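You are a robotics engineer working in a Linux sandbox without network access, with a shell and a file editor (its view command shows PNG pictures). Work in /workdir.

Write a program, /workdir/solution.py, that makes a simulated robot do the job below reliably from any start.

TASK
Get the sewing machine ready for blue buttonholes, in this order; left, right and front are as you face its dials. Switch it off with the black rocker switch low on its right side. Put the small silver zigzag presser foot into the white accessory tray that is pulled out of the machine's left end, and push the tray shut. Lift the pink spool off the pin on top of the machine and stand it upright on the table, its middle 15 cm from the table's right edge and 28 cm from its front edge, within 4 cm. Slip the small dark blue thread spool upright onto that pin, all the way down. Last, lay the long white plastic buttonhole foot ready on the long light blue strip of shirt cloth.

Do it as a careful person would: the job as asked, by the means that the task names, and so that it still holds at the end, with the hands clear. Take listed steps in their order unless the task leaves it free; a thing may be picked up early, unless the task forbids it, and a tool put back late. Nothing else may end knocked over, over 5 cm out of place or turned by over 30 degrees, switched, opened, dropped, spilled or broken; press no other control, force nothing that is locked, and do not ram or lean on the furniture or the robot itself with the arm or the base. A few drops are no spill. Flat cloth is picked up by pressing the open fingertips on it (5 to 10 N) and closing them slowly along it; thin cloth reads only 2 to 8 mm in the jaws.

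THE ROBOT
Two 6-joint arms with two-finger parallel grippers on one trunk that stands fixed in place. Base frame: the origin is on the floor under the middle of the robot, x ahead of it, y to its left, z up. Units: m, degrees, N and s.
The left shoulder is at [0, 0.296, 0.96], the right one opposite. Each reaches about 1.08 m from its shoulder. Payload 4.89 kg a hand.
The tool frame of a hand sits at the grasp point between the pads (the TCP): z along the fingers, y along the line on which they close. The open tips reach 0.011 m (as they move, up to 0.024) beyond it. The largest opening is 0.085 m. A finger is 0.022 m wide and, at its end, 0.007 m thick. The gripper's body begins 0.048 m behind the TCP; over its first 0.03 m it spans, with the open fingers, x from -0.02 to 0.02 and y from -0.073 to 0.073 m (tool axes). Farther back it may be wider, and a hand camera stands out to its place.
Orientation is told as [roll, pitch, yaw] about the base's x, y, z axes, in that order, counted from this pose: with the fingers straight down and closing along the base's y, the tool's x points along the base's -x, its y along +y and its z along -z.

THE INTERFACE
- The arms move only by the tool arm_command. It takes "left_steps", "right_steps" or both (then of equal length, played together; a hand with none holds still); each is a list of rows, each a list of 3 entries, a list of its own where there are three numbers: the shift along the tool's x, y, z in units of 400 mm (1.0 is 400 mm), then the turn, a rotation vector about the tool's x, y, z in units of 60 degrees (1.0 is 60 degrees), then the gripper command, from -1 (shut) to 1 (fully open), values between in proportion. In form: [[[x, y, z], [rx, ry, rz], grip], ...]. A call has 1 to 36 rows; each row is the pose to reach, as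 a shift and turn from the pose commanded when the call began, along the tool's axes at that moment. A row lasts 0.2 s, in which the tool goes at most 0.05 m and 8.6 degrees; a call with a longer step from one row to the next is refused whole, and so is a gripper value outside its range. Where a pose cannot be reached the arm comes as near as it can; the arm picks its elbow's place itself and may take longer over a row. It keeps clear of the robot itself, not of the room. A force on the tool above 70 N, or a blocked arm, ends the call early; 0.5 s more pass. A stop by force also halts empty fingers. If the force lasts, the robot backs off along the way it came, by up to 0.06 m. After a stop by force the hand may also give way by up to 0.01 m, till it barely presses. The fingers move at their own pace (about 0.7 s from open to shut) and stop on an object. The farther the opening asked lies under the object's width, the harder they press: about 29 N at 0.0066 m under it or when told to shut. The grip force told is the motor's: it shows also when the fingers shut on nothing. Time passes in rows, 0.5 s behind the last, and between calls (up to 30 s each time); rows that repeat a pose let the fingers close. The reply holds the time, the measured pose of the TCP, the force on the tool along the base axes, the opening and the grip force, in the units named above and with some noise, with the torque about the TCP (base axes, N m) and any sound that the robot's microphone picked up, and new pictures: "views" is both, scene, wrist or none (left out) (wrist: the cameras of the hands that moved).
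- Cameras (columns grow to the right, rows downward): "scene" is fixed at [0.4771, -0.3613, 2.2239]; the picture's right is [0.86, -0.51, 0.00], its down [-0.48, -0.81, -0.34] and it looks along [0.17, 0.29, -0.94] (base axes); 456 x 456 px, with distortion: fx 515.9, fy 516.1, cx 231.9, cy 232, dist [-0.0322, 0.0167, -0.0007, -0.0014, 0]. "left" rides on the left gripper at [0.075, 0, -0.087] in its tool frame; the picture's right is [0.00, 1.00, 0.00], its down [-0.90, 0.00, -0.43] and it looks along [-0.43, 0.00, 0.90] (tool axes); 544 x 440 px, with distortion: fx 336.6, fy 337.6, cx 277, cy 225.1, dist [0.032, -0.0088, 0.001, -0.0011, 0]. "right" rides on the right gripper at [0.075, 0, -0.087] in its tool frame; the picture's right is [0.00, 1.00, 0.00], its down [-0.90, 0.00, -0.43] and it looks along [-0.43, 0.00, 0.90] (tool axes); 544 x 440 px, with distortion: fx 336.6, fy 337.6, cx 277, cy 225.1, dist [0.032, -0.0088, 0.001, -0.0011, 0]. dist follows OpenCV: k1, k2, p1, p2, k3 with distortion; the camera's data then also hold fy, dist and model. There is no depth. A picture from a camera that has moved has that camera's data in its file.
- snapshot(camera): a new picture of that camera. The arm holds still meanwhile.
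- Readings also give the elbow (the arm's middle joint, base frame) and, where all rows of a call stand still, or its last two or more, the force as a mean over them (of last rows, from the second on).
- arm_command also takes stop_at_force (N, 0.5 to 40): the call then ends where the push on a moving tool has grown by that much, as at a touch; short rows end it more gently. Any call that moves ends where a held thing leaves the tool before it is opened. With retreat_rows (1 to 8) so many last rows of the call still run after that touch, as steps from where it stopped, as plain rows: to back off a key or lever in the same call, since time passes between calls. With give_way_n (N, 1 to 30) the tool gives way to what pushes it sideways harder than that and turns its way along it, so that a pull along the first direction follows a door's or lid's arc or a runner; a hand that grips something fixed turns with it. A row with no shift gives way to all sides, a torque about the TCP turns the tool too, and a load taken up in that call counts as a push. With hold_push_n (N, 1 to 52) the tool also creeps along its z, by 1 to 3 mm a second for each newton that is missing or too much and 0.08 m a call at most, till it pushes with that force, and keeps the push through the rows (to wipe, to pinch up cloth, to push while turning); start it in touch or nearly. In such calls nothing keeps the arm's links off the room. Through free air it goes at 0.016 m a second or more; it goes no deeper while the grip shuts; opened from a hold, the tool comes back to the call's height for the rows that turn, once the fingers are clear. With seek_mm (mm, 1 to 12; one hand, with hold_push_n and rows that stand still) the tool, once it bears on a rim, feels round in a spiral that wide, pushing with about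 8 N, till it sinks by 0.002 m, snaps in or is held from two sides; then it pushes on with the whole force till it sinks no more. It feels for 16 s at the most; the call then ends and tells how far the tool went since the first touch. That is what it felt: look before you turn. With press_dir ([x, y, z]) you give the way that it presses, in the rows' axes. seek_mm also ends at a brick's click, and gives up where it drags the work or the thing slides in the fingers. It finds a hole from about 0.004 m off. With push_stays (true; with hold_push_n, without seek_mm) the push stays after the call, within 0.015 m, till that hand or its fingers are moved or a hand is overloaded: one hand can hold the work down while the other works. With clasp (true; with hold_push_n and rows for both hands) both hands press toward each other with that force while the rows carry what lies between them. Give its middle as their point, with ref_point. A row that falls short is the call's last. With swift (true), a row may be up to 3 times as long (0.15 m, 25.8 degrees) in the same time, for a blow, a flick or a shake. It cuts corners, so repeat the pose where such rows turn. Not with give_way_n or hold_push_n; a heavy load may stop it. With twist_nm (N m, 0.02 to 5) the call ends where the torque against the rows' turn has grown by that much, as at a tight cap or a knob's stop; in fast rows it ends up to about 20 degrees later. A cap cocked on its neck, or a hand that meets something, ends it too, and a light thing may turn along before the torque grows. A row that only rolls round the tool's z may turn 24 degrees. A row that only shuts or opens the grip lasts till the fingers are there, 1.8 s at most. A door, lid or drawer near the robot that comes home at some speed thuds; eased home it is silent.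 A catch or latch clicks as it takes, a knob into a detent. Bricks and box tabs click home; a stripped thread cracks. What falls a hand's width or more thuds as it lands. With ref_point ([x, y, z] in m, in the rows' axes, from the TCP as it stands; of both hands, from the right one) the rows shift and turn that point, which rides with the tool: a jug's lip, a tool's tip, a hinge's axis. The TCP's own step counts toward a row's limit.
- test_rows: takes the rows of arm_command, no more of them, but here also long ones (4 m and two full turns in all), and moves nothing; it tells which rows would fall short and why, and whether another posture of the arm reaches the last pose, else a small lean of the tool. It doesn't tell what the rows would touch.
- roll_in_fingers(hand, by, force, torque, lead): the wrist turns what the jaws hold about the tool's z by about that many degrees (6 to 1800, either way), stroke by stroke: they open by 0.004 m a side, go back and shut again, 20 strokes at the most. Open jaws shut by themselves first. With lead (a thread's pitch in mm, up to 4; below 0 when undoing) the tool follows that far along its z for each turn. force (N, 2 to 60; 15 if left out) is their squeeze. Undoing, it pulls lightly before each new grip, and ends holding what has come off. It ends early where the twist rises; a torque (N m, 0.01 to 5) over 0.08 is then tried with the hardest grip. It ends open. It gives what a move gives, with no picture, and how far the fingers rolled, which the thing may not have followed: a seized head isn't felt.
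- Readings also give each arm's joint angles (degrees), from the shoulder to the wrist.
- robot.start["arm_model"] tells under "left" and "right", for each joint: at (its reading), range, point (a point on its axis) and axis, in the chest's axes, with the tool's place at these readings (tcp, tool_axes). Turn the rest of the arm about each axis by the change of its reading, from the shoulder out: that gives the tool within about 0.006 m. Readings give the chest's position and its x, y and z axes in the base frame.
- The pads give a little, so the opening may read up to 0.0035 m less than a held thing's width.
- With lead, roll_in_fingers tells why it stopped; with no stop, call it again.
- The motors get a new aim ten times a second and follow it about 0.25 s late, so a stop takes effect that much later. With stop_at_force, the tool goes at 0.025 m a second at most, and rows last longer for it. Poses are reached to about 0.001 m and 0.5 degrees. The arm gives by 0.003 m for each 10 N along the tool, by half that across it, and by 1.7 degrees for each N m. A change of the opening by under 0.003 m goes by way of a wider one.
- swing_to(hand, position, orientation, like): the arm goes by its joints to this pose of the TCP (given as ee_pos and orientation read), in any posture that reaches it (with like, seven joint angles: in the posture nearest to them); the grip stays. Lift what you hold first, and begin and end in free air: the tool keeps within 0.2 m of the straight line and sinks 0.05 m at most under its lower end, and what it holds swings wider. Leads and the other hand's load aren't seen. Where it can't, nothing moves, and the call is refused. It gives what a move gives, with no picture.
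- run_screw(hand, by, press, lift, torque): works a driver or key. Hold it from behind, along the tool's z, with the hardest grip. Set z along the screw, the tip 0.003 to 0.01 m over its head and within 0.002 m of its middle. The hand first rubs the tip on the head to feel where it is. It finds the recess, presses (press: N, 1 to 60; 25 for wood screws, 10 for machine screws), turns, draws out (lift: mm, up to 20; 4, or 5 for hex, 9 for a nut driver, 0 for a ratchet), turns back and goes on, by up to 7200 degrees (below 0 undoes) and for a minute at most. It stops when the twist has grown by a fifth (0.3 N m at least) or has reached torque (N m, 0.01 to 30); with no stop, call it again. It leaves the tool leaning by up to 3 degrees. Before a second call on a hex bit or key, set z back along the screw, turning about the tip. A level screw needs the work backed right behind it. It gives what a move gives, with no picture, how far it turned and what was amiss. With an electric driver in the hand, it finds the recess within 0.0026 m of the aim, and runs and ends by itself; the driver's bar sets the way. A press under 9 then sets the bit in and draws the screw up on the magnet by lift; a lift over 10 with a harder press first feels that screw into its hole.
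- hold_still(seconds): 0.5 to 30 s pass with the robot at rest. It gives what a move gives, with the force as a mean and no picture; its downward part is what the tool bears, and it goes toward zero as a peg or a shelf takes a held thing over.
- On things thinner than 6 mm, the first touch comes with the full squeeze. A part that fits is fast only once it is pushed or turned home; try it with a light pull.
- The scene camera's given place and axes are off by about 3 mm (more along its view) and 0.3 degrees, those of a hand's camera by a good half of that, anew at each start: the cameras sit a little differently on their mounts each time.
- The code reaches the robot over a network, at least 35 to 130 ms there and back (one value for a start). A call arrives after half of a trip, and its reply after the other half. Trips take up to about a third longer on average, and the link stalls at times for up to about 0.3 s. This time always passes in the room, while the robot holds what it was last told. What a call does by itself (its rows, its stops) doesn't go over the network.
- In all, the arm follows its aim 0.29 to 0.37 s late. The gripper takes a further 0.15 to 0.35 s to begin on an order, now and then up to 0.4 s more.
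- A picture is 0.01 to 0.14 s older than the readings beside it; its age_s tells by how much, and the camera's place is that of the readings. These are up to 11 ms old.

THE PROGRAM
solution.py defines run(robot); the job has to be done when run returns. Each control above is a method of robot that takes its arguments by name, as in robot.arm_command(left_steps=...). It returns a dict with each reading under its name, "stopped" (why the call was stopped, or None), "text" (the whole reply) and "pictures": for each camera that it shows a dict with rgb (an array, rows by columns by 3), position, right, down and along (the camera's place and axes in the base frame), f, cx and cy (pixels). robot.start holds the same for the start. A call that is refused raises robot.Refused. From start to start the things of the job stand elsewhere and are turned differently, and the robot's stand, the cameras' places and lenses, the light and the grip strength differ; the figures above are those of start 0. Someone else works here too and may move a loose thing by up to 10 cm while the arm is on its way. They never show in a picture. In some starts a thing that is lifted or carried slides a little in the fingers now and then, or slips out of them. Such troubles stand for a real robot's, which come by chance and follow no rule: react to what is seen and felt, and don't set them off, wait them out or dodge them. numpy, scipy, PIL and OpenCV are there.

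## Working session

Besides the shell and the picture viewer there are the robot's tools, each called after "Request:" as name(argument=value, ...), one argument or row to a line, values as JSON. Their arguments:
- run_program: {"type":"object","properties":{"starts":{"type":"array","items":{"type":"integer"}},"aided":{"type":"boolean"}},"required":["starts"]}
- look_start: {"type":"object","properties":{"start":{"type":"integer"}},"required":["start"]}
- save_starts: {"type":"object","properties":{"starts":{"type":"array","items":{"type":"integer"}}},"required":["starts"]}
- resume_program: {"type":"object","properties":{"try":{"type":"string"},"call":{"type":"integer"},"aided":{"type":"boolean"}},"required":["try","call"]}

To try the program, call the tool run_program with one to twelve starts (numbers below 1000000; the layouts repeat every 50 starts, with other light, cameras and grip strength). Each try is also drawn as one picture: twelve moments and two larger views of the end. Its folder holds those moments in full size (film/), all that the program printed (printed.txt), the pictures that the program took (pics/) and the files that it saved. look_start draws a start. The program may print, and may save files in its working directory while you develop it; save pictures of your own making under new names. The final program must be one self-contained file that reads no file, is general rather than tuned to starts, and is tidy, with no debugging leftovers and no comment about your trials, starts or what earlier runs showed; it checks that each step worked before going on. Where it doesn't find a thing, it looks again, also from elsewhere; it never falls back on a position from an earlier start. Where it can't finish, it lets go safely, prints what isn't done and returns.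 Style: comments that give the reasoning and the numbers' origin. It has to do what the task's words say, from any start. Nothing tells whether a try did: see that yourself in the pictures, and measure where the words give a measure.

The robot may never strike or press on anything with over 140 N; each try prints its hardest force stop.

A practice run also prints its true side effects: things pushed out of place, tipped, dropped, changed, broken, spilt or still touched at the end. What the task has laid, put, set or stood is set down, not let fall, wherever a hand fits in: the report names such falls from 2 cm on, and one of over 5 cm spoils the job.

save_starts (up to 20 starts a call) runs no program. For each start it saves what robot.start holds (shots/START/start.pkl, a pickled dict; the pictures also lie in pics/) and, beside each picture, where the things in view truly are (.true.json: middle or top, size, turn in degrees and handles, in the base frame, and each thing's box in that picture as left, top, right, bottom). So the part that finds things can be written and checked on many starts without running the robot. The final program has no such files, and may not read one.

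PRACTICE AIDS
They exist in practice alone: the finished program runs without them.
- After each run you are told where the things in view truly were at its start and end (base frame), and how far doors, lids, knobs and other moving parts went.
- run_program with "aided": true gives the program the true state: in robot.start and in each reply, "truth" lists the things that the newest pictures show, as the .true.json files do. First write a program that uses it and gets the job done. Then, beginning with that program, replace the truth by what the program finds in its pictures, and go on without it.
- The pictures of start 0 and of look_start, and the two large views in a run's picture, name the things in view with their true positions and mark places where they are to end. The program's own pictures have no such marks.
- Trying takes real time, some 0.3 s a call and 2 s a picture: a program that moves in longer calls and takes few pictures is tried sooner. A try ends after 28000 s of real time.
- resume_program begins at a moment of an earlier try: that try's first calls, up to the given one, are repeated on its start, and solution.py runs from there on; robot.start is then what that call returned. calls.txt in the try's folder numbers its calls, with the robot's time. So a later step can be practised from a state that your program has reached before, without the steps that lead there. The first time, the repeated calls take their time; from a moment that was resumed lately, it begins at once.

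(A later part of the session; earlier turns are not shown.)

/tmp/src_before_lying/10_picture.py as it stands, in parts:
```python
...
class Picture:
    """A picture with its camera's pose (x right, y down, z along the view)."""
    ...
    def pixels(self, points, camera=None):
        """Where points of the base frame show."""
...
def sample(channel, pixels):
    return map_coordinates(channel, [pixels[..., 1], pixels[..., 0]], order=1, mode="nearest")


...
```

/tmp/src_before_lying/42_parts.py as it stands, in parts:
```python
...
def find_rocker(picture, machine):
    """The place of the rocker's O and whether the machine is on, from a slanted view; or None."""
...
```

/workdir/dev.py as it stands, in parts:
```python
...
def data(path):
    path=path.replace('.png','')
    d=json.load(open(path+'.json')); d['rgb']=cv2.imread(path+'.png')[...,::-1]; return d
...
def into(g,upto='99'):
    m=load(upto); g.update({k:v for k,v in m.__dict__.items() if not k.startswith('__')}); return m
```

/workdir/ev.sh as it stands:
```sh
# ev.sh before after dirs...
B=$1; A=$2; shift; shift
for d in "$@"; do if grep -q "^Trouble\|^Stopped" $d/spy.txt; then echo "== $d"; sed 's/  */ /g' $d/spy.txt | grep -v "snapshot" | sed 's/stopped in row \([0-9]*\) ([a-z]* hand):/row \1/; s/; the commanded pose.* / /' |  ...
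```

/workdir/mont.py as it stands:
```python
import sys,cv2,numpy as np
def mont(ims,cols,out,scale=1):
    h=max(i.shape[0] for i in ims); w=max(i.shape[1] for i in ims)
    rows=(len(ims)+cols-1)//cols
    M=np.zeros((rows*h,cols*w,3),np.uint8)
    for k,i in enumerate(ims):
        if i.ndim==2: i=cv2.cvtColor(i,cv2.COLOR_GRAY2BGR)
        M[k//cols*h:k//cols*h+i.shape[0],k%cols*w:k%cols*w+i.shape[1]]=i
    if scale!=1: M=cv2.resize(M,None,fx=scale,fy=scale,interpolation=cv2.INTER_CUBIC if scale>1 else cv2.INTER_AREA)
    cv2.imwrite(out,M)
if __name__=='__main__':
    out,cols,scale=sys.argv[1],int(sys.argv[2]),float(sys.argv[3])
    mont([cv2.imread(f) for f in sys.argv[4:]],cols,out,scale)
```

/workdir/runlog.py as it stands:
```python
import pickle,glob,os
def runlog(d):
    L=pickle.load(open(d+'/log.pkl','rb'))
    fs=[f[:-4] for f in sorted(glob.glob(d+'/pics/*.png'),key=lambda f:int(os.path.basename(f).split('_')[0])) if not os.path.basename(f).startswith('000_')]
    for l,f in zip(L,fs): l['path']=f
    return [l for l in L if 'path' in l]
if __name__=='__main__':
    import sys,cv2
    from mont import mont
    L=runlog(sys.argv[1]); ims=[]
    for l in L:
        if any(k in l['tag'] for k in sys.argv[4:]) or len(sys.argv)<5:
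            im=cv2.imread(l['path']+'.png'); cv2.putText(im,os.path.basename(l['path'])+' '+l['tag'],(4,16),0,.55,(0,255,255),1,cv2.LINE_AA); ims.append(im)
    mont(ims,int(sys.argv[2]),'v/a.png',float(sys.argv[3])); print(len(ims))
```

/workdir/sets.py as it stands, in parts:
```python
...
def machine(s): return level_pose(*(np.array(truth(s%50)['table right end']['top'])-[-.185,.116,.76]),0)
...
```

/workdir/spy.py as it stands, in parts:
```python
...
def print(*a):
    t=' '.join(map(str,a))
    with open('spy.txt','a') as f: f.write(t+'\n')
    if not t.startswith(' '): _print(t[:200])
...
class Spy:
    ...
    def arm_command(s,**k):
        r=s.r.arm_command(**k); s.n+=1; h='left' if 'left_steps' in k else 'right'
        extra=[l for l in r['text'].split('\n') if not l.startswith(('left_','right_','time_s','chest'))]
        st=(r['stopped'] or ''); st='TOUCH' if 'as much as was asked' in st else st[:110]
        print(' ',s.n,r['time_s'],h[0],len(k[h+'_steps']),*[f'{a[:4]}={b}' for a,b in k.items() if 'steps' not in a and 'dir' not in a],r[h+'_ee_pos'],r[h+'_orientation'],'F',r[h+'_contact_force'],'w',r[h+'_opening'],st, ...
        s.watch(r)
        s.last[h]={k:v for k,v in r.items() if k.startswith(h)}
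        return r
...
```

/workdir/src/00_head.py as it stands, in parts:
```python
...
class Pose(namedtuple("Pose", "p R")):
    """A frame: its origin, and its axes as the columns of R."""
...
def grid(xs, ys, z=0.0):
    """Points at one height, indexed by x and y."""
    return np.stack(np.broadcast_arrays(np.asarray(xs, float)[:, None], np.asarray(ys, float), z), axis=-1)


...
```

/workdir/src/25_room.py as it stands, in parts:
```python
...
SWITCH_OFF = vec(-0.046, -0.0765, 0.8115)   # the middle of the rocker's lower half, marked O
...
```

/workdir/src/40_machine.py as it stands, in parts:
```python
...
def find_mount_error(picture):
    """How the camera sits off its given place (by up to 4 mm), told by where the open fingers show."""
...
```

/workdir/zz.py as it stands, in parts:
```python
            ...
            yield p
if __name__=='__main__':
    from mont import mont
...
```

Request:
run_program(
  starts=[61,62,64,65,66,67,68,69,72,73,74,75],
)

```text
start 61: the program ran to its end; ended at 372 s after 204 calls; force stops 0; side effects: none; picture: runs/025_start61/film.png
truly, at the start (base frame, m): power switch middle [0.824, -0.199, 0.818], turned to 12.0 degrees (shut -12.0, open 12.0); zigzag presser foot middle [0.618, 0.173, 0.763], turned 39.0 degrees; accessory tray middle [0.821, 0.204, 0.812], slid to 0.1 (shut 0.0, open 0.1); thread spool middle [0.87, -0.126, 1.081], turned -59.0 degrees; table right end top [0.685, -0.01, 0.76], turned -90.0 degrees; thread spool middle [0.688, -0.091, 0.787], turned 138.0 degrees; spool pin top [0.87, -0.126, 1.054], turned -90.0 degrees; white buttonhole foot middle [0.631, 0.089, 0.764], turned -91.0 degrees; shirt placket strip middle [0.432, 0.015, 0.761]
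truly, at the end (base frame, m): power switch middle [0.824, -0.199, 0.818], turned to -12.0 degrees (shut -12.0, open 12.0); accessory tray middle [0.821, 0.104, 0.812], slid to 0.0 (shut 0.0, open 0.1); thread spool middle [0.627, -0.043, 0.787], turned -34.0 degrees; table right end top [0.685, -0.01, 0.76], turned -90.0 degrees; thread spool middle [0.869, -0.125, 1.081], turned 93.0 degrees; spool pin top [0.87, -0.126, 1.054], turned -90.0 degrees; white buttonhole foot middle [0.434, 0.022, 0.765], turned 176.0 degrees; shirt placket strip middle [0.432, 0.014, 0.761]
truly, parts that move: power switch turns from -12 (shut) to 12 (open) degrees: 12 at the start, -12 to 12 on the way, -12 at the end; accessory tray slides from 0 (shut) to 100 (open) mm: 100 at the start, -0 to 100 on the way, 0 at the end; winder spindle turns from 0 (shut) to 360 (open) degrees: -0 at the start, -0 to -0 on the way, -0 at the end; stitch dial turns from -100 (shut) to 100 (open) degrees: -60 at the start, -60 to -60 on the way, -60 at the end; bobbin winder slides from 0 (shut) to 10 (open) mm: 0 at the start, 0 to 0 on the way, 0 at the end; thread tension dial turns from -50 (shut) to 50 (open) degrees: -0 at the start, -0 to -0 on the way, -0 at the end; hand wheel turns from 0 (shut) to 360 (open) degrees: 0 at the start, 0 to 0 on the way, 0 at the end; stitch length dial turns from -90 (shut) to 90 (open) degrees: 45 at the start, 45 to 45 on the way, 45 at the end
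Trouble: the switch is not to be seen.
Trouble: the switch is not to be seen.
Trouble: the zigzag foot slipped out of the fingers.
All steps are done.

start 62: the program ran to its end; ended at 332 s after 163 calls; force stops 0; side effects: none; picture: runs/025_start62/film.png
truly, at the start (base frame, m): power switch middle [0.724, -0.099, 0.818], turned to 12.0 degrees (shut -12.0, open 12.0); zigzag presser foot middle [0.444, 0.246, 0.763], turned -118.0 degrees; accessory tray top [0.729, 0.262, 0.782], turned -90.0 degrees; accessory tray middle [0.721, 0.304, 0.812], slid to 0.1 (shut 0.0, open 0.1); thread spool middle [0.77, -0.026, 1.081], turned -59.0 degrees; table right end top [0.585, 0.09, 0.76], turned -90.0 degrees; thread spool middle [0.464, 0.017, 0.787], turned -137.0 degrees; spool pin top [0.77, -0.026, 1.054], turned -90.0 degrees; white buttonhole foot middle [0.513, 0.151, 0.764], turned -20.0 degrees; shirt placket strip middle [0.332, 0.115, 0.761]; winder spindle middle [0.726, -0.056, 1.06], turned to -0.0 degrees (shut 0.0, open 360.0); bobbin winder middle [0.726, -0.049, 1.056], slid to 0.0 (shut 0.0, open 0.01); stitch dial middle [0.681, -0.046, 1.0], turned to -60.0 degrees (shut -100.0, open 100.0)
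truly, at the end (base frame, m): accessory tray middle [0.721, 0.204, 0.812], slid to 0.0 (shut 0.0, open 0.1); thread spool middle [0.538, 0.045, 0.787], turned -4.0 degrees; table right end top [0.585, 0.09, 0.76], turned -90.0 degrees; thread spool middle [0.768, -0.027, 1.081], turned 148.0 degrees; white buttonhole foot middle [0.331, 0.106, 0.765], turned -4.0 degrees; shirt placket strip middle [0.332, 0.115, 0.761]
truly, parts that move: power switch turns from -12 (shut) to 12 (open) degrees: 12 at the start, -12 to 12 on the way, -12 at the end; accessory tray slides from 0 (shut) to 100 (open) mm: 100 at the start, -0 to 100 on the way, 0 at the end; winder spindle turns from 0 (shut) to 360 (open) degrees: -0 at the start, -0 to -0 on the way, 0 at the end; bobbin winder slides from 0 (shut) to 10 (open) mm: 0 at the start, 0 to 0 on the way, 0 at the end; stitch dial turns from -100 (shut) to 100 (open) degrees: -60 at the start, -60 to -60 on the way, -60 at the end; thread tension dial turns from -50 (shut) to 50 (open) degrees: -0 at the start, -0 to -0 on the way, -0 at the end; reverse key slides from 0 (shut) to 3 (open) mm: -0 at the start, -0 to -0 on the way, -0 at the end; start and stop key slides from 0 (shut) to 3 (open) mm: -0 at the start, -0 to -0 on the way, -0 at the end
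All steps are done.

start 64: the program ran to its end; ended at 340 s after 164 calls; force stops 0; side effects: none; picture: runs/025_start64/film.png
truly, at the start (base frame, m): power switch middle [0.724, -0.099, 0.818], turned to 12.0 degrees (shut -12.0, open 12.0); zigzag presser foot middle [0.558, 0.272, 0.763], turned 92.0 degrees; accessory tray top [0.729, 0.262, 0.782], turned -90.0 degrees; accessory tray middle [0.721, 0.304, 0.812], slid to 0.1 (shut 0.0, open 0.1); thread spool middle [0.77, -0.026, 1.081], turned -59.0 degrees; table right end top [0.585, 0.09, 0.76], turned -90.0 degrees; thread spool middle [0.457, 0.009, 0.787], turned -62.0 degrees; spool pin top [0.77, -0.026, 1.054], turned -90.0 degrees; white buttonhole foot middle [0.611, 0.175, 0.764], turned 94.0 degrees; shirt placket strip middle [0.332, 0.115, 0.761]; winder spindle middle [0.726, -0.056, 1.06], turned to -0.0 degrees (shut 0.0, open 360.0); bobbin winder middle [0.726, -0.049, 1.056], slid to 0.0 (shut 0.0, open 0.01); stitch dial middle [0.681, -0.046, 1.0], turned to -60.0 degrees (shut -100.0, open 100.0)
truly, at the end (base frame, m): power switch middle [0.724, -0.099, 0.818], turned to -12.0 degrees (shut -12.0, open 12.0); accessory tray middle [0.721, 0.204, 0.812], slid to 0.0 (shut 0.0, open 0.1); thread spool middle [0.532, 0.045, 0.787], turned -4.0 degrees; table right end top [0.585, 0.09, 0.76], turned -90.0 degrees; thread spool middle [0.769, -0.026, 1.081], turned -137.0 degrees; white buttonhole foot middle [0.33, 0.106, 0.765], turned -4.0 degrees; shirt placket strip middle [0.332, 0.115, 0.761]; thread tension dial middle [0.684, 0.113, 1.008], turned to -0.0 degrees (shut -50.0, open 50.0)
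truly, parts that move: power switch turns from -12 (shut) to 12 (open) degrees: 12 at the start, -12 to 12 on the way, -12 at the end; accessory tray slides from 0 (shut) to 100 (open) mm: 100 at the start, -0 to 100 on the way, 0 at the end; winder spindle turns from 0 (shut) to 360 (open) degrees: -0 at the start, -0 to -0 on the way, -0 at the end; bobbin winder slides from 0 (shut) to 10 (open) mm: 0 at the start, 0 to 0 on the way, 0 at the end; stitch dial turns from -100 (shut) to 100 (open) degrees: -60 at the start, -60 to -60 on the way, -60 at the end; thread tension dial turns from -50 (shut) to 50 (open) degrees: -0 at the start, -0 to -0 on the way, -0 at the end; reverse key slides from 0 (shut) to 3 (open) mm: -0 at the start, -0 to -0 on the way, -0 at the end; start and stop key slides from 0 (shut) to 3 (open) mm: -0 at the start, -0 to -0 on the way, -0 at the end
All steps are done.

start 65: the program ran to its end; ended at 324 s after 164 calls; force stops 0; side effects: none; picture: runs/025_start65/film.png
truly, at the start (base frame, m): power switch middle [0.824, -0.099, 0.818], turned to 12.0 degrees (shut -12.0, open 12.0); zigzag presser foot middle [0.562, 0.251, 0.763], turned 158.0 degrees; accessory tray top [0.829, 0.262, 0.782], turned -90.0 degrees; accessory tray middle [0.821, 0.304, 0.812], slid to 0.1 (shut 0.0, open 0.1); thread spool middle [0.87, -0.026, 1.081], turned -59.0 degrees; table right end top [0.685, 0.09, 0.76], turned -90.0 degrees; thread spool middle [0.643, -0.004, 0.787], turned 142.0 degrees; spool pin top [0.87, -0.026, 1.054], turned -90.0 degrees; white buttonhole foot middle [0.595, 0.121, 0.764], turned 121.0 degrees; shirt placket strip middle [0.432, 0.115, 0.761]
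truly, at the end (base frame, m): power switch middle [0.824, -0.099, 0.818], turned to -12.0 degrees (shut -12.0, open 12.0); accessory tray middle [0.821, 0.204, 0.812], slid to 0.0 (shut 0.0, open 0.1); thread spool middle [0.642, 0.067, 0.787], turned -14.0 degrees; table right end top [0.685, 0.09, 0.76], turned -90.0 degrees; thread spool middle [0.869, -0.026, 1.081], turned 77.0 degrees; spool pin top [0.87, -0.026, 1.054], turned -90.0 degrees; white buttonhole foot middle [0.435, 0.123, 0.765], turned 176.0 degrees; shirt placket strip middle [0.432, 0.115, 0.761]
truly, parts that move: power switch turns from -12 (shut) to 12 (open) degrees: 12 at the start, -12 to 12 on the way, -12 at the end; accessory tray slides from 0 (shut) to 100 (open) mm: 100 at the start, -0 to 100 on the way, 0 at the end; winder spindle turns from 0 (shut) to 360 (open) degrees: -0 at the start, -0 to -0 on the way, -0 at the end; bobbin winder slides from 0 (shut) to 10 (open) mm: 0 at the start, 0 to 0 on the way, 0 at the end; stitch dial turns from -100 (shut) to 100 (open) degrees: -60 at the start, -60 to -60 on the way, -60 at the end; thread tension dial turns from -50 (shut) to 50 (open) degrees: -0 at the start, -0 to -0 on the way, 0 at the end; hand wheel turns from 0 (shut) to 360 (open) degrees: 0 at the start, 0 to 0 on the way, -0 at the end; stitch length dial turns from -90 (shut) to 90 (open) degrees: 45 at the start, 45 to 45 on the way, 45 at the end
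All steps are done.

start 66: the program ran to its end; ended at 347 s after 168 calls; force stops 0; side effects: none; picture: runs/025_start66/film.png
truly, at the start (base frame, m): power switch middle [0.874, -0.149, 0.818], turned to 12.0 degrees (shut -12.0, open 12.0); zigzag presser foot middle [0.682, 0.153, 0.763], turned 17.0 degrees; accessory tray top [0.879, 0.212, 0.782], turned -90.0 degrees; accessory tray middle [0.871, 0.254, 0.812], slid to 0.1 (shut 0.0, open 0.1); thread spool middle [0.92, -0.076, 1.081], turned -59.0 degrees; table right end top [0.735, 0.04, 0.76], turned -90.0 degrees; thread spool middle [0.623, -0.027, 0.787], turned -65.0 degrees; spool pin top [0.92, -0.076, 1.054], turned -90.0 degrees; white buttonhole foot middle [0.657, 0.102, 0.764], turned -90.0 degrees; shirt placket strip middle [0.482, 0.065, 0.761]
truly, at the end (base frame, m): power switch middle [0.874, -0.149, 0.818], turned to -12.0 degrees (shut -12.0, open 12.0); accessory tray middle [0.871, 0.154, 0.812], slid to 0.0 (shut 0.0, open 0.1); thread spool middle [0.691, 0.003, 0.787], turned 10.0 degrees; table right end top [0.735, 0.04, 0.76], turned -90.0 degrees; thread spool middle [0.919, -0.075, 1.081], turned -129.0 degrees; spool pin top [0.92, -0.076, 1.054], turned -90.0 degrees; white buttonhole foot middle [0.485, 0.072, 0.765], turned 176.0 degrees; shirt placket strip middle [0.482, 0.066, 0.761]
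truly, parts that move: power switch turns from -12 (shut) to 12 (open) degrees: 12 at the start, -12 to 12 on the way, -12 at the end; accessory tray slides from 0 (shut) to 100 (open) mm: 100 at the start, -0 to 100 on the way, 0 at the end; winder spindle turns from 0 (shut) to 360 (open) degrees: -0 at the start, -0 to -0 on the way, -0 at the end; bobbin winder slides from 0 (shut) to 10 (open) mm: 0 at the start, 0 to 0 on the way, 0 at the end; stitch dial turns from -100 (shut) to 100 (open) degrees: -60 at the start, -60 to -60 on the way, -60 at the end; thread tension dial turns from -50 (shut) to 50 (open) degrees: -0 at the start, -0 to -0 on the way, 0 at the end; hand wheel turns from 0 (shut) to 360 (open) degrees: 0 at the start, 0 to 0 on the way, 0 at the end; stitch length dial turns from -90 (shut) to 90 (open) degrees: 45 at the start, 45 to 45 on the way, 45 at the end
All steps are done.

start 67: the program ran to its end; ended at 333 s after 164 calls; force stops 0; side effects: none; picture: runs/025_start67/film.png
truly, at the start (base frame, m): power switch middle [0.824, -0.099, 0.818], turned to 12.0 degrees (shut -12.0, open 12.0); zigzag presser foot middle [0.536, 0.249, 0.763], turned -145.0 degrees; accessory tray middle [0.821, 0.304, 0.812], slid to 0.1 (shut 0.0, open 0.1); thread spool middle [0.87, -0.026, 1.081], turned -59.0 degrees; table right end top [0.685, 0.09, 0.76], turned -90.0 degrees; thread spool middle [0.548, -0.01, 0.787], turned 6.0 degrees; spool pin top [0.87, -0.026, 1.054], turned -90.0 degrees; white buttonhole foot middle [0.609, 0.179, 0.764], turned 85.0 degrees; shirt placket strip middle [0.432, 0.115, 0.761]; thread tension dial middle [0.784, 0.113, 1.008], turned to -0.0 degrees (shut -50.0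, open 50.0)
truly, at the end (base frame, m): power switch middle [0.824, -0.099, 0.818], turned to -12.0 degrees (shut -12.0, open 12.0); accessory tray middle [0.821, 0.204, 0.812], slid to 0.0 (shut 0.0, open 0.1); thread spool middle [0.636, 0.051, 0.787], turned -14.0 degrees; table right end top [0.685, 0.09, 0.76], turned -90.0 degrees; thread spool middle [0.87, -0.027, 1.081], turned -60.0 degrees; spool pin top [0.87, -0.026, 1.054], turned -90.0 degrees; white buttonhole foot middle [0.43, 0.107, 0.765], turned -4.0 degrees; shirt placket strip middle [0.432, 0.115, 0.761]
truly, parts that move: power switch turns from -12 (shut) to 12 (open) degrees: 12 at the start, -12 to 12 on the way, -12 at the end; accessory tray slides from 0 (shut) to 100 (open) mm: 100 at the start, -0 to 100 on the way, 0 at the end; thread tension dial turns from -50 (shut) to 50 (open) degrees: -0 at the start, -0 to -0 on the way, 0 at the end; winder spindle turns from 0 (shut) to 360 (open) degrees: -0 at the start, -0 to -0 on the way, -0 at the end; bobbin winder slides from 0 (shut) to 10 (open) mm: 0 at the start, 0 to 0 on the way, 0 at the end; stitch dial turns from -100 (shut) to 100 (open) degrees: -60 at the start, -60 to -60 on the way, -60 at the end; hand wheel turns from 0 (shut) to 360 (open) degrees: 0 at the start, 0 to 0 on the way, 0 at the end; stitch length dial turns from -90 (shut) to 90 (open) degrees: 45 at the start, 45 to 45 on the way, 45 at the end
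All steps are done.

start 68: the program ran to its end; ended at 92 s after 69 calls; force stops 0; side effects: none; picture: runs/025_start68/film.png
truly, at the start (base frame, m): power switch middle [0.924, -0.099, 0.818], turned to 12.0 degrees (shut -12.0, open 12.0); zigzag presser foot middle [0.71, 0.235, 0.763], turned 42.0 degrees; accessory tray middle [0.921, 0.303, 0.812], slid to 0.1 (shut 0.0, open 0.1); thread spool middle [0.97, -0.026, 1.081], turned -59.0 degrees; table right end top [0.785, 0.09, 0.76], turned -90.0 degrees; thread spool middle [0.67, 0.003, 0.787], turned 154.0 degrees; spool pin top [0.97, -0.026, 1.054], turned -90.0 degrees; white buttonhole foot middle [0.752, 0.156, 0.764], turned 94.0 degrees; shirt placket strip middle [0.532, 0.115, 0.761]
truly, at the end (base frame, m): power switch middle [0.924, -0.099, 0.818], turned to 12.0 degrees (shut -12.0, open 12.0); zigzag presser foot middle [0.71, 0.235, 0.763], turned 42.0 degrees; accessory tray middle [0.921, 0.303, 0.812], slid to 0.1 (shut 0.0, open 0.1); thread spool middle [0.97, -0.026, 1.081], turned -59.0 degrees; table right end top [0.785, 0.09, 0.76], turned -90.0 degrees; thread spool middle [0.67, 0.003, 0.787], turned 154.0 degrees; spool pin top [0.97, -0.026, 1.054], turned -90.0 degrees; white buttonhole foot middle [0.752, 0.156, 0.764], turned 94.0 degrees; shirt placket strip middle [0.532, 0.115, 0.761]
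truly, parts that move: power switch turns from -12 (shut) to 12 (open) degrees: 12 at the start, 12 to 12 on the way, 12 at the end; accessory tray slides from 0 (shut) to 100 (open) mm: 100 at the start, 100 to 100 on the way, 100 at the end; winder spindle turns from 0 (shut) to 360 (open) degrees: -0 at the start, -0 to -0 on the way, -0 at the end; bobbin winder slides from 0 (shut) to 10 (open) mm: 0 at the start, 0 to 0 on the way, 0 at the end; stitch dial turns from -100 (shut) to 100 (open) degrees: -60 at the start, -60 to -60 on the way, -60 at the end; thread tension dial turns from -50 (shut) to 50 (open) degrees: -0 at the start, -0 to -0 on the way, -0 at the end; hand wheel turns from 0 (shut) to 360 (open) degrees: 0 at the start, 0 to 0 on the way, 0 at the end; stitch length dial turns from -90 (shut) to 90 (open) degrees: 45 at the start, 45 to 45 on the way, 45 at the end
Trouble: the switch is not to be seen.
Trouble: the switch is not to be seen.
Trouble: the switch is not to be seen.
Trouble: the switch is not to be seen.
Trouble: the switch is not to be seen.
Trouble: the switch is not to be seen.
Stopped: the switch is not to be seen. Not done: switching the machine off; putting the zigzag foot into the tray; shutting the tray; standing the pink spool on the table; slipping the blue spool onto

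start 69: the program ran to its end; ended at 314 s after 161 calls; force stops 0; side effects: zigzag foot was dropped, not set down; zigzag presser foot was let fall 8 cm into its place; picture: runs/025_start69/film.png
truly, at the start (base frame, m): zigzag presser foot middle [0.482, 0.106, 0.763], turned -32.0 degrees; accessory tray top [0.729, 0.162, 0.782], turned -90.0 degrees; accessory tray middle [0.721, 0.204, 0.812], slid to 0.1 (shut 0.0, open 0.1); thread spool middle [0.77, -0.126, 1.081], turned -59.0 degrees; table right end top [0.585, -0.01, 0.76], turned -90.0 degrees; thread spool middle [0.414, -0.059, 0.787], turned 134.0 degrees; spool pin top [0.77, -0.126, 1.054], turned -90.0 degrees; white buttonhole foot middle [0.556, 0.037, 0.764], turned 143.0 degrees; shirt placket strip middle [0.332, 0.015, 0.761]; winder spindle middle [0.726, -0.156, 1.06], turned to -0.0 degrees (shut 0.0, open 360.0); stitch dial middle [0.681, -0.146, 1.0], turned to -60.0 degrees (shut -100.0, open 100.0); bobbin winder middle [0.726, -0.149, 1.056], slid to 0.0 (shut 0.0, open 0.01); thread tension dial middle [0.684, 0.013, 1.008], turned to -0.0 degrees (shut -50.0, open 50.0)
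truly, at the end (base frame, m): power switch middle [0.724, -0.199, 0.818], turned to -12.0 degrees (shut -12.0, open 12.0); accessory tray middle [0.721, 0.104, 0.812], slid to 0.0 (shut 0.0, open 0.1); thread spool middle [0.546, -0.069, 0.787], turned -20.0 degrees; table right end top [0.585, -0.01, 0.76], turned -90.0 degrees; thread spool middle [0.769, -0.126, 1.081], turned 55.0 degrees; spool pin top [0.77, -0.126, 1.054], turned -90.0 degrees; white buttonhole foot middle [0.336, 0.023, 0.765], turned 176.0 degrees; shirt placket strip middle [0.332, 0.015, 0.761]; winder spindle middle [0.726, -0.156, 1.06], turned to -0.0 degrees (shut 0.0, open 360.0); stitch dial middle [0.681, -0.146, 1.0], turned to -60.0 degrees (shut -100.0, open 100.0); bobbin winder middle [0.726, -0.149, 1.056], slid to 0.0 (shut 0.0, open 0.01); hand wheel middle [0.747, -0.209, 0.998], turned to 0.0 degrees (shut 0.0, open 360.0)
truly, parts that move: accessory tray slides from 0 (shut) to 100 (open) mm: 100 at the start, -0 to 100 on the way, 0 at the end; winder spindle turns from 0 (shut) to 360 (open) degrees: -0 at the start, -0 to -0 on the way, -0 at the end; stitch dial turns from -100 (shut) to 100 (open) degrees: -60 at the start, -60 to -60 on the way, -60 at the end; bobbin winder slides from 0 (shut) to 10 (open) mm: 0 at the start, 0 to 0 on the way, 0 at the end; thread tension dial turns from -50 (shut) to 50 (open) degrees: -0 at the start, -0 to -0 on the way, -0 at the end; reverse key slides from 0 (shut) to 3 (open) mm: -0 at the start, -0 to -0 on the way, -0 at the end; hand wheel turns from 0 (shut) to 360 (open) degrees: 0 at the start, 0 to 0 on the way, 0 at the end; stitch length dial turns from -90 (shut) to 90 (open) degrees: 45 at the start, 45 to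 45 on the way, 45 at the end
Trouble: the zigzag foot slipped out of the fingers.
All steps are done.

start 72: the program ran to its end; ended at 378 s after 186 calls; force stops 0; side effects: none; picture: runs/025_start72/film.png
truly, at the start (base frame, m): power switch middle [0.824, -0.149, 0.818], turned to 12.0 degrees (shut -12.0, open 12.0); zigzag presser foot middle [0.701, 0.124, 0.763], turned -170.0 degrees; accessory tray top [0.829, 0.212, 0.782], turned -90.0 degrees; accessory tray middle [0.821, 0.254, 0.812], slid to 0.1 (shut 0.0, open 0.1); thread spool middle [0.87, -0.076, 1.081], turned -59.0 degrees; table right end top [0.685, 0.04, 0.76], turned -90.0 degrees; thread spool middle [0.577, -0.032, 0.787], turned 135.0 degrees; spool pin top [0.87, -0.076, 1.054], turned -90.0 degrees; white buttonhole foot middle [0.624, 0.098, 0.764], turned 55.0 degrees; shirt placket strip middle [0.432, 0.065, 0.761]
truly, at the end (base frame, m): power switch middle [0.824, -0.149, 0.818], turned to -12.0 degrees (shut -12.0, open 12.0); accessory tray middle [0.821, 0.154, 0.812], slid to 0.0 (shut 0.0, open 0.1); thread spool middle [0.641, 0.001, 0.787], turned 10.0 degrees; table right end top [0.685, 0.04, 0.76], turned -90.0 degrees; thread spool middle [0.87, -0.077, 1.081], turned 65.0 degrees; spool pin top [0.87, -0.076, 1.054], turned -90.0 degrees; white buttonhole foot middle [0.429, 0.053, 0.765], turned -4.0 degrees; shirt placket strip middle [0.432, 0.065, 0.761]
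truly, parts that move: power switch turns from -12 (shut) to 12 (open) degrees: 12 at the start, -12 to 12 on the way, -12 at the end; accessory tray slides from 0 (shut) to 100 (open) mm: 100 at the start, -0 to 100 on the way, 0 at the end; winder spindle turns from 0 (shut) to 360 (open) degrees: -0 at the start, -0 to -0 on the way, 0 at the end; bobbin winder slides from 0 (shut) to 10 (open) mm: 0 at the start, 0 to 0 on the way, 0 at the end; stitch dial turns from -100 (shut) to 100 (open) degrees: -60 at the start, -60 to -60 on the way, -60 at the end; thread tension dial turns from -50 (shut) to 50 (open) degrees: -0 at the start, -0 to -0 on the way, 0 at the end; hand wheel turns from 0 (shut) to 360 (open) degrees: 0 at the start, 0 to 0 on the way, -0 at the end; stitch length dial turns from -90 (shut) to 90 (open) degrees: 45 at the start, 45 to 45 on the way, 45 at the end
All steps are done.

start 73: the program ran to its end; ended at 357 s after 167 calls; force stops 0; side effects: none; picture: runs/025_start73/film.png
truly, at the start (base frame, m): zigzag presser foot middle [0.596, 0.221, 0.763], turned 80.0 degrees; accessory tray top [0.779, 0.212, 0.782], turned -90.0 degrees; accessory tray middle [0.771, 0.254, 0.812], slid to 0.1 (shut 0.0, open 0.1); thread spool middle [0.82, -0.076, 1.081], turned -59.0 degrees; table right end top [0.635, 0.04, 0.76], turned -90.0 degrees; thread spool middle [0.545, -0.051, 0.787], turned 130.0 degrees; spool pin top [0.82, -0.076, 1.054], turned -90.0 degrees; white buttonhole foot middle [0.55, 0.051, 0.764], turned -98.0 degrees; shirt placket strip middle [0.382, 0.065, 0.761]; thread tension dial middle [0.734, 0.063, 1.008], turned to -0.0 degrees (shut -50.0, open 50.0); reverse key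 middle [0.737, 0.125, 0.972], slid to -0.0 (shut 0.0, open 0.003)
truly, at the end (base frame, m): accessory tray middle [0.771, 0.154, 0.812], slid to 0.0 (shut 0.0, open 0.1); thread spool middle [0.591, -0.013, 0.787], turned 20.0 degrees; table right end top [0.635, 0.04, 0.76], turned -90.0 degrees; thread spool middle [0.818, -0.076, 1.081], turned 60.0 degrees; spool pin top [0.82, -0.076, 1.054], turned -90.0 degrees; white buttonhole foot middle [0.383, 0.071, 0.765], turned 176.0 degrees; shirt placket strip middle [0.382, 0.065, 0.761]
truly, parts that move: accessory tray slides from 0 (shut) to 100 (open) mm: 100 at the start, -0 to 100 on the way, 0 at the end; thread tension dial turns from -50 (shut) to 50 (open) degrees: -0 at the start, -0 to -0 on the way, 0 at the end; reverse key slides from 0 (shut) to 3 (open) mm: -0 at the start, -0 to -0 on the way, -0 at the end; winder spindle turns from 0 (shut) to 360 (open) degrees: -0 at the start, -0 to -0 on the way, -0 at the end; bobbin winder slides from 0 (shut) to 10 (open) mm: 0 at the start, 0 to 0 on the way, 0 at the end; stitch dial turns from -100 (shut) to 100 (open) degrees: -60 at the start, -60 to -60 on the way, -60 at the end; power switch turns from -12 (shut) to 12 (open) degrees: 12 at the start, -12 to 12 on the way, -12 at the end; hand wheel turns from 0 (shut) to 360 (open) degrees: 0 at the start, 0 to 0 on the way, 0 at the end
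All steps are done.

start 74: the program ran to its end; ended at 431 s after 209 calls; force stops 0; side effects: none; picture: runs/025_start74/film.png
truly, at the start (base frame, m): power switch middle [0.724, 0.001, 0.818], turned to 12.0 degrees (shut -12.0, open 12.0); zigzag presser foot middle [0.416, 0.279, 0.763], turned -157.0 degrees; accessory tray top [0.729, 0.362, 0.782], turned -90.0 degrees; accessory tray middle [0.721, 0.404, 0.812], slid to 0.1 (shut 0.0, open 0.1); thread spool middle [0.77, 0.074, 1.081], turned -59.0 degrees; table right end top [0.585, 0.19, 0.76], turned -90.0 degrees; thread spool middle [0.563, 0.089, 0.787], turned -7.0 degrees; spool pin top [0.77, 0.074, 1.054], turned -90.0 degrees; white buttonhole foot middle [0.499, 0.231, 0.764], turned -95.0 degrees; shirt placket strip middle [0.332, 0.215, 0.761]; thread tension dial middle [0.684, 0.213, 1.008], turned to -0.0 degrees (shut -50.0, open 50.0); winder spindle middle [0.726, 0.044, 1.06], turned to -0.0 degrees (shut 0.0, open 360.0); bobbin winder middle [0.726, 0.051, 1.056], slid to 0.0 (shut 0.0, open 0.01); stitch dial middle [0.681, 0.054, 1.0], turned to -60.0 degrees (shut -100.0, open 100.0); reverse key middle [0.687, 0.275, 0.972], slid to -0.0 (shut 0.0, open 0.003)
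truly, at the end (base frame, m): power switch middle [0.724, 0.001, 0.818], turned to -12.0 degrees (shut -12.0, open 12.0); accessory tray middle [0.721, 0.304, 0.812], slid to 0.0 (shut 0.0, open 0.1); thread spool middle [0.53, 0.156, 0.787], turned -136.0 degrees; table right end top [0.585, 0.19, 0.76], turned -90.0 degrees; thread spool middle [0.77, 0.074, 1.081], turned -57.0 degrees; white buttonhole foot middle [0.335, 0.223, 0.765], turned 176.0 degrees; shirt placket strip middle [0.332, 0.215, 0.761]; thread tension dial middle [0.684, 0.213, 1.008], turned to 0.0 degrees (shut -50.0, open 50.0)
truly, parts that move: power switch turns from -12 (shut) to 12 (open) degrees: 12 at the start, -12 to 12 on the way, -12 at the end; accessory tray slides from 0 (shut) to 100 (open) mm: 100 at the start, -0 to 100 on the way, 0 at the end; thread tension dial turns from -50 (shut) to 50 (open) degrees: -0 at the start, -0 to -0 on the way, 0 at the end; winder spindle turns from 0 (shut) to 360 (open) degrees: -0 at the start, -0 to -0 on the way, -0 at the end; bobbin winder slides from 0 (shut) to 10 (open) mm: 0 at the start, 0 to 0 on the way, 0 at the end; stitch dial turns from -100 (shut) to 100 (open) degrees: -60 at the start, -60 to -60 on the way, -60 at the end; reverse key slides from 0 (shut) to 3 (open) mm: -0 at the start, -0 to -0 on the way, -0 at the end; start and stop key slides from 0 (shut) to 3 (open) mm: -0 at the start, -0 to -0 on the way, -0 at the end
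Trouble: the pink spool slipped out of the fingers.
All steps are done.

start 75: the program ran to its end; ended at 340 s after 164 calls; force stops 0; side effects: none; picture: runs/025_start75/film.png
truly, at the start (base frame, m): power switch middle [0.974, -0.249, 0.818], turned to 12.0 degrees (shut -12.0, open 12.0); zigzag presser foot middle [0.778, 0.033, 0.763], turned 6.0 degrees; accessory tray middle [0.971, 0.153, 0.812], slid to 0.1 (shut 0.0, open 0.1); thread spool middle [1.02, -0.176, 1.081], turned -59.0 degrees; table right end top [0.835, -0.06, 0.76], turned -90.0 degrees; thread spool middle [0.776, -0.161, 0.787], turned -35.0 degrees; spool pin top [1.02, -0.176, 1.054], turned -90.0 degrees; white buttonhole foot middle [0.756, -0.02, 0.764], turned 82.0 degrees; shirt placket strip middle [0.582, -0.035, 0.761]
truly, at the end (base frame, m): power switch middle [0.974, -0.249, 0.818], turned to -12.0 degrees (shut -12.0, open 12.0); accessory tray middle [0.971, 0.053, 0.812], slid to 0.0 (shut 0.0, open 0.1); thread spool middle [0.789, -0.09, 0.787], turned -9.0 degrees; table right end top [0.835, -0.06, 0.76], turned -90.0 degrees; thread spool middle [1.019, -0.176, 1.081], turned -95.0 degrees; spool pin top [1.02, -0.176, 1.054], turned -90.0 degrees; white buttonhole foot middle [0.586, -0.023, 0.765], turned 176.0 degrees; shirt placket strip middle [0.582, -0.035, 0.761]
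truly, parts that move: power switch turns from -12 (shut) to 12 (open) degrees: 12 at the start, -12 to 12 on the way, -12 at the end; accessory tray slides from 0 (shut) to 100 (open) mm: 100 at the start, -0 to 100 on the way, 0 at the end; winder spindle turns from 0 (shut) to 360 (open) degrees: -0 at the start, -0 to -0 on the way, -0 at the end; bobbin winder slides from 0 (shut) to 10 (open) mm: 0 at the start, 0 to 0 on the way, 0 at the end; stitch dial turns from -100 (shut) to 100 (open) degrees: -60 at the start, -60 to -60 on the way, -60 at the end; thread tension dial turns from -50 (shut) to 50 (open) degrees: -0 at the start, -0 to -0 on the way, -0 at the end; hand wheel turns from 0 (shut) to 360 (open) degrees: 0 at the start, 0 to 0 on the way, 0 at the end; stitch length dial turns from -90 (shut) to 90 (open) degrees: 45 at the start, 45 to 45 on the way, 45 at the end
All steps are done.
```

```bash
cd /workdir; grep -h "find_rocker" runs/025_start6[18]/spy.txt | cut -c1-100; python3 - <<'E'
import cv2,numpy as np
from runlog import runlog
from mont import mont
ims=[]
for d in('runs/025_start68','runs/025_start61'):
    L=[l for l in runlog(d) if 'switch' in l['tag']][:2]
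    for l in L: ims.append(cv2.imread(l['path']+'.png'))
mont(ims,2,'v/a.png',1.0)
E
bash ev.sh 9 6 runs/025_start69
```

```text
   = find_rocker None 0.0s
   = find_rocker None 0.0s
   = find_rocker None 0.0s
   = find_rocker None 0.0s
   = find_rocker ([0.8269, -0.2026, 0.8155], True) 0.0s
   = find_rocker None 0.0s
   = find_rocker None 0.0s
   = find_rocker None 0.0s
   = find_rocker None 0.0s
   = find_rocker None 0.0s
   = find_rocker None 0.0s
   = find_rocker None 0.0s
   = find_rocker None 0.0s
   = find_rocker None 0.0s
   = find_rocker None 0.0s
   = find_rocker None 0.0s
   = find_rocker None 0.0s
   = find_rocker None 0.0s
== runs/025_start69
 39 76.2 l 5 [0.4844, 0.1119, 0.8536] [-0.1, 0.3, 59.3] F [-0.1, 0.5, 0.0] w 0.0852 take_foot
 = note blue - | butt [0.5533 0.039 ] 53 | clot - | zigz [0.4821 0.1068] 58 2.2s
 41 80.2 l 1 [0.4843, 0.1119, 0.8537] [-0.1, 0.3, 59.3] F [0.3, 0.4, 0.0] w 0.0299 take_foot
 42 81.6 l 3 [0.4839, 0.1106, 0.7985] [0.1, -0.3, 58.5] F [0.3, -0.9, 0.8] w 0.0299 take_foot
 43 84.6 l 16 stop=2.5 [0.4848, 0.1111, 0.7836] [0.2, 0.0, 58.1] F [-0.5, -1.1, 0.5] w 0.0299 TOUCH take_foot
 44 85.9 l 1 [0.4851, 0.111, 0.7843] [0.1, 0.0, 58.1] F [0.6, -0.1, 1.5] w 0.0156 take_foot
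 45 87.2 l 1 [0.4851, 0.1109, 0.7843] [0.1, 0.0, 58.1] F [-0.3, 0.8, 2.9] w 0.0156 take_foot
 46 88.8 l 4 [0.4842, 0.1112, 0.8531] [0.2, 0.0, 58.1] F [-0.7, -0.4, 0.8] w 0.0147 stow_zigzag_foot
 48 94.5 l 14 [0.7341, 0.1768, 0.8891] [-0.2, 0.0, 0.7] F [0.1, -0.4, 0.5] w 0.0 row 14 the held thing left the tool stow_zigzag_foot
Trouble: the zigzag foot slipped out of the fingers.
 49 95.3 l 4 [0.7342, 0.1768, 0.8891] [-0.2, 0.0, 0.6] F [0.4, 1.0, -1.0] w 0.0 row 1 the held thing left the tool rise
 50 96.8 l 4 [0.7337, 0.1768, 0.9587] [-0.2, -0.1, 0.6] F [-0.5, -0.2, -0.4] w 0.0 rise
 52 101.5 l 16 [0.738, 0.2436, 0.9291] [0.2, 19.9, 90.0] F [0.7, 0.2, -0.9] w 0.0 foot_in_tray
 53 103.4 l 1 [0.7379, 0.2434, 0.9291] [0.2, 19.9, 90.0] F [0.4, 0.0, -0.4] w 0.0852 foot_in_tray
 = bin_change 0.00135775 0.0s
 55 105.7 l 1 [0.7379, 0.2434, 0.9291] [0.2, 19.9, 90.0] F [1.4, 0.1, 0.3] w 0.0001 shut_tray
```

View /workdir/v/a.png

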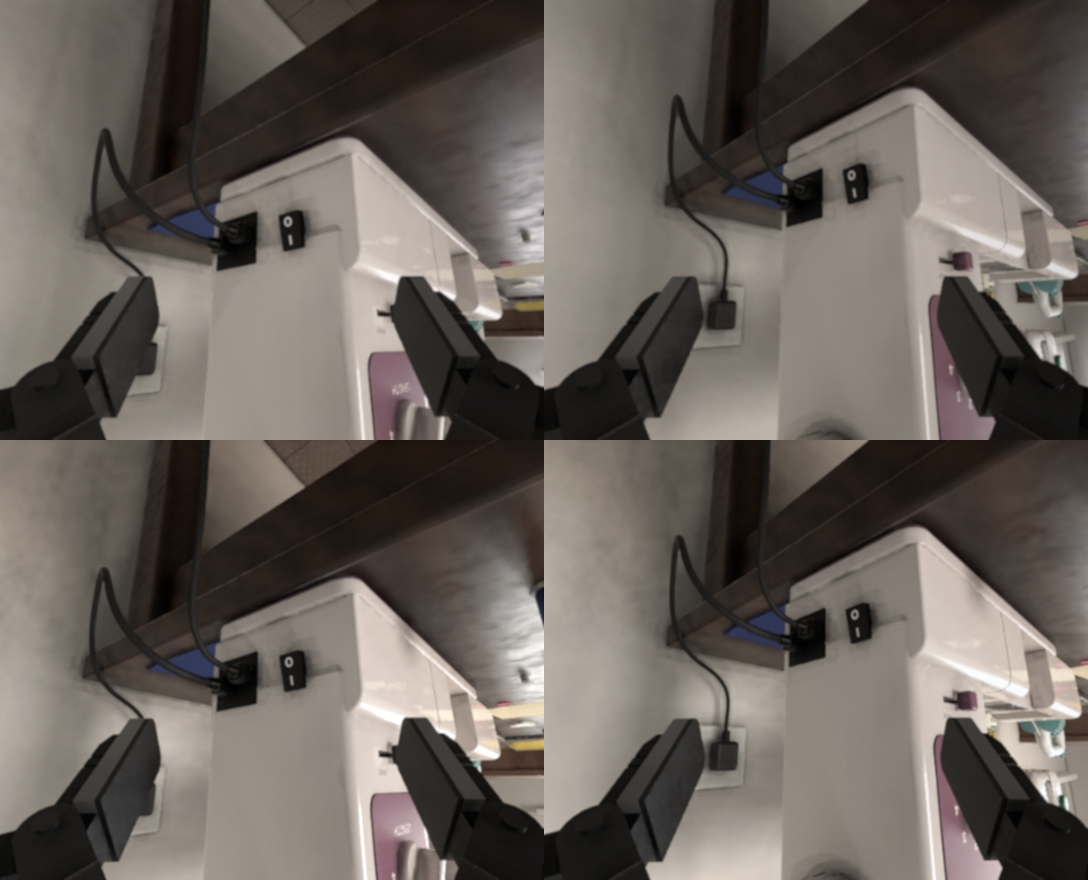

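```bash
cd /workdir; cat dev.py | head -40; cat > t20.py <<'E'
from dev import *
from runlog import runlog
from mont import mont
import glob,sys
def rocker_set():
    out=[]
    for d in sorted(glob.glob('runs/01[36]_*')+glob.glob('runs/02[05]_*')+glob.glob('runs/02[6-9]_*')+glob.glob('runs/03*')):
        try: L=runlog(d)
        except Exception: continue
        for l in L:
            if l['tag']=='switch_off': out.append((d,l))
    return out
E
python3 - <<'E'
from t20 import *
S=rocker_set(); print(len(S))
E
```

```text
import glob,json,cv2,numpy as np,types,sys
def load(upto='99'):
    m=types.ModuleType('sol'); sys.modules['sol']=m
    for f in sorted(glob.glob('/workdir/src/[0-9]*.py')):
        if f.split('/')[-1][:2]<=upto: exec(compile(open(f).read(),f,'exec'),m.__dict__)
    return m
def data(path):
    path=path.replace('.png','')
    d=json.load(open(path+'.json')); d['rgb']=cv2.imread(path+'.png')[...,::-1]; return d
def bgr(pic): return np.ascontiguousarray(pic.rgb[...,::-1].clip(0,255).astype(np.uint8))
def overlay(pic,uv,box=None,k=3,gamma=.7,col=(0,255,0)):
    im=(255*(bgr(pic)/255.)**gamma).astype(np.uint8)
    x0,y0,x1,y1=box or (0,0,im.shape[1],im.shape[0])
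    x0=max(0,x0);y0=max(0,y0)
    o=cv2.resize(im[y0:y1,x0:x1],None,fx=k,fy=k,interpolation=cv2.INTER_CUBIC)
    for u,v in np.reshape(uv,(-1,2)): cv2.circle(o,(int((u-x0+.5)*k*8),int((v-y0+.5)*k*8)),8,col,-1,cv2.LINE_AA,3)
    return o
def into(g,upto='99'):
    m=load(upto); g.update({k:v for k,v in m.__dict__.items() if not k.startswith('__')}); return m
66
```

```bash
cd /workdir; cat >> t20.py <<'E'
m=into(globals())
def pic_of(d,l):
    p=Picture(data(l['path'])); me=None
    if l['last'][l['camera']+'_opening']>.083: me=find_mount_error(p)
    return Picture(data(l['path']),me)
def face(p,machine):
    step=.00025
    backs, ups = np.arange(-0.016, 0.016, step), np.arange(-0.016, 0.028, step)
    points = machine(SWITCH_OFF + grid(backs, ups)[..., [0, 2, 1]])
    return np.float32(sample(p.shade, p.pixels(points)))
if __name__=='__main__':
    S=rocker_set(); ims=[]; P=[]
    for d,l in S:
        p=pic_of(d,l); M=Pose(*l['machine']); P.append((d,l['n'],p,M))
    import pickle; pickle.dump([(d,n,dict(rgb=p.rgb.astype(np.uint8),position=p.camera.p,right=p.camera.R[:,0],down=p.camera.R[:,1],along=p.camera.R[:,2],f=p.focal[0],fy=p.focal[1],cx=p.centre[0],cy=p.centre[1],dist=p.distortion),tuple(M)) for d,n,p,M in P],open('rocker.pkl','wb'))
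    for d,n,p,M in P:
        f=face(p,M); im=cv2.cvtColor(np.uint8(np.clip(f.T[::-1]*18,0,255)),cv2.COLOR_GRAY2BGR); r=find_rocker(p,M)
        cv2.putText(im,d[-2:]+' '+str(n)+' '+str(r and bool(r[1])),(2,12),0,.4,(0,0,255) if r is None else (0,255,0),1,cv2.LINE_AA); ims.append(im)
    mont(ims,11,'v/a.png',1.0)
E
python3 t20.py
```

```text
(no output)
```

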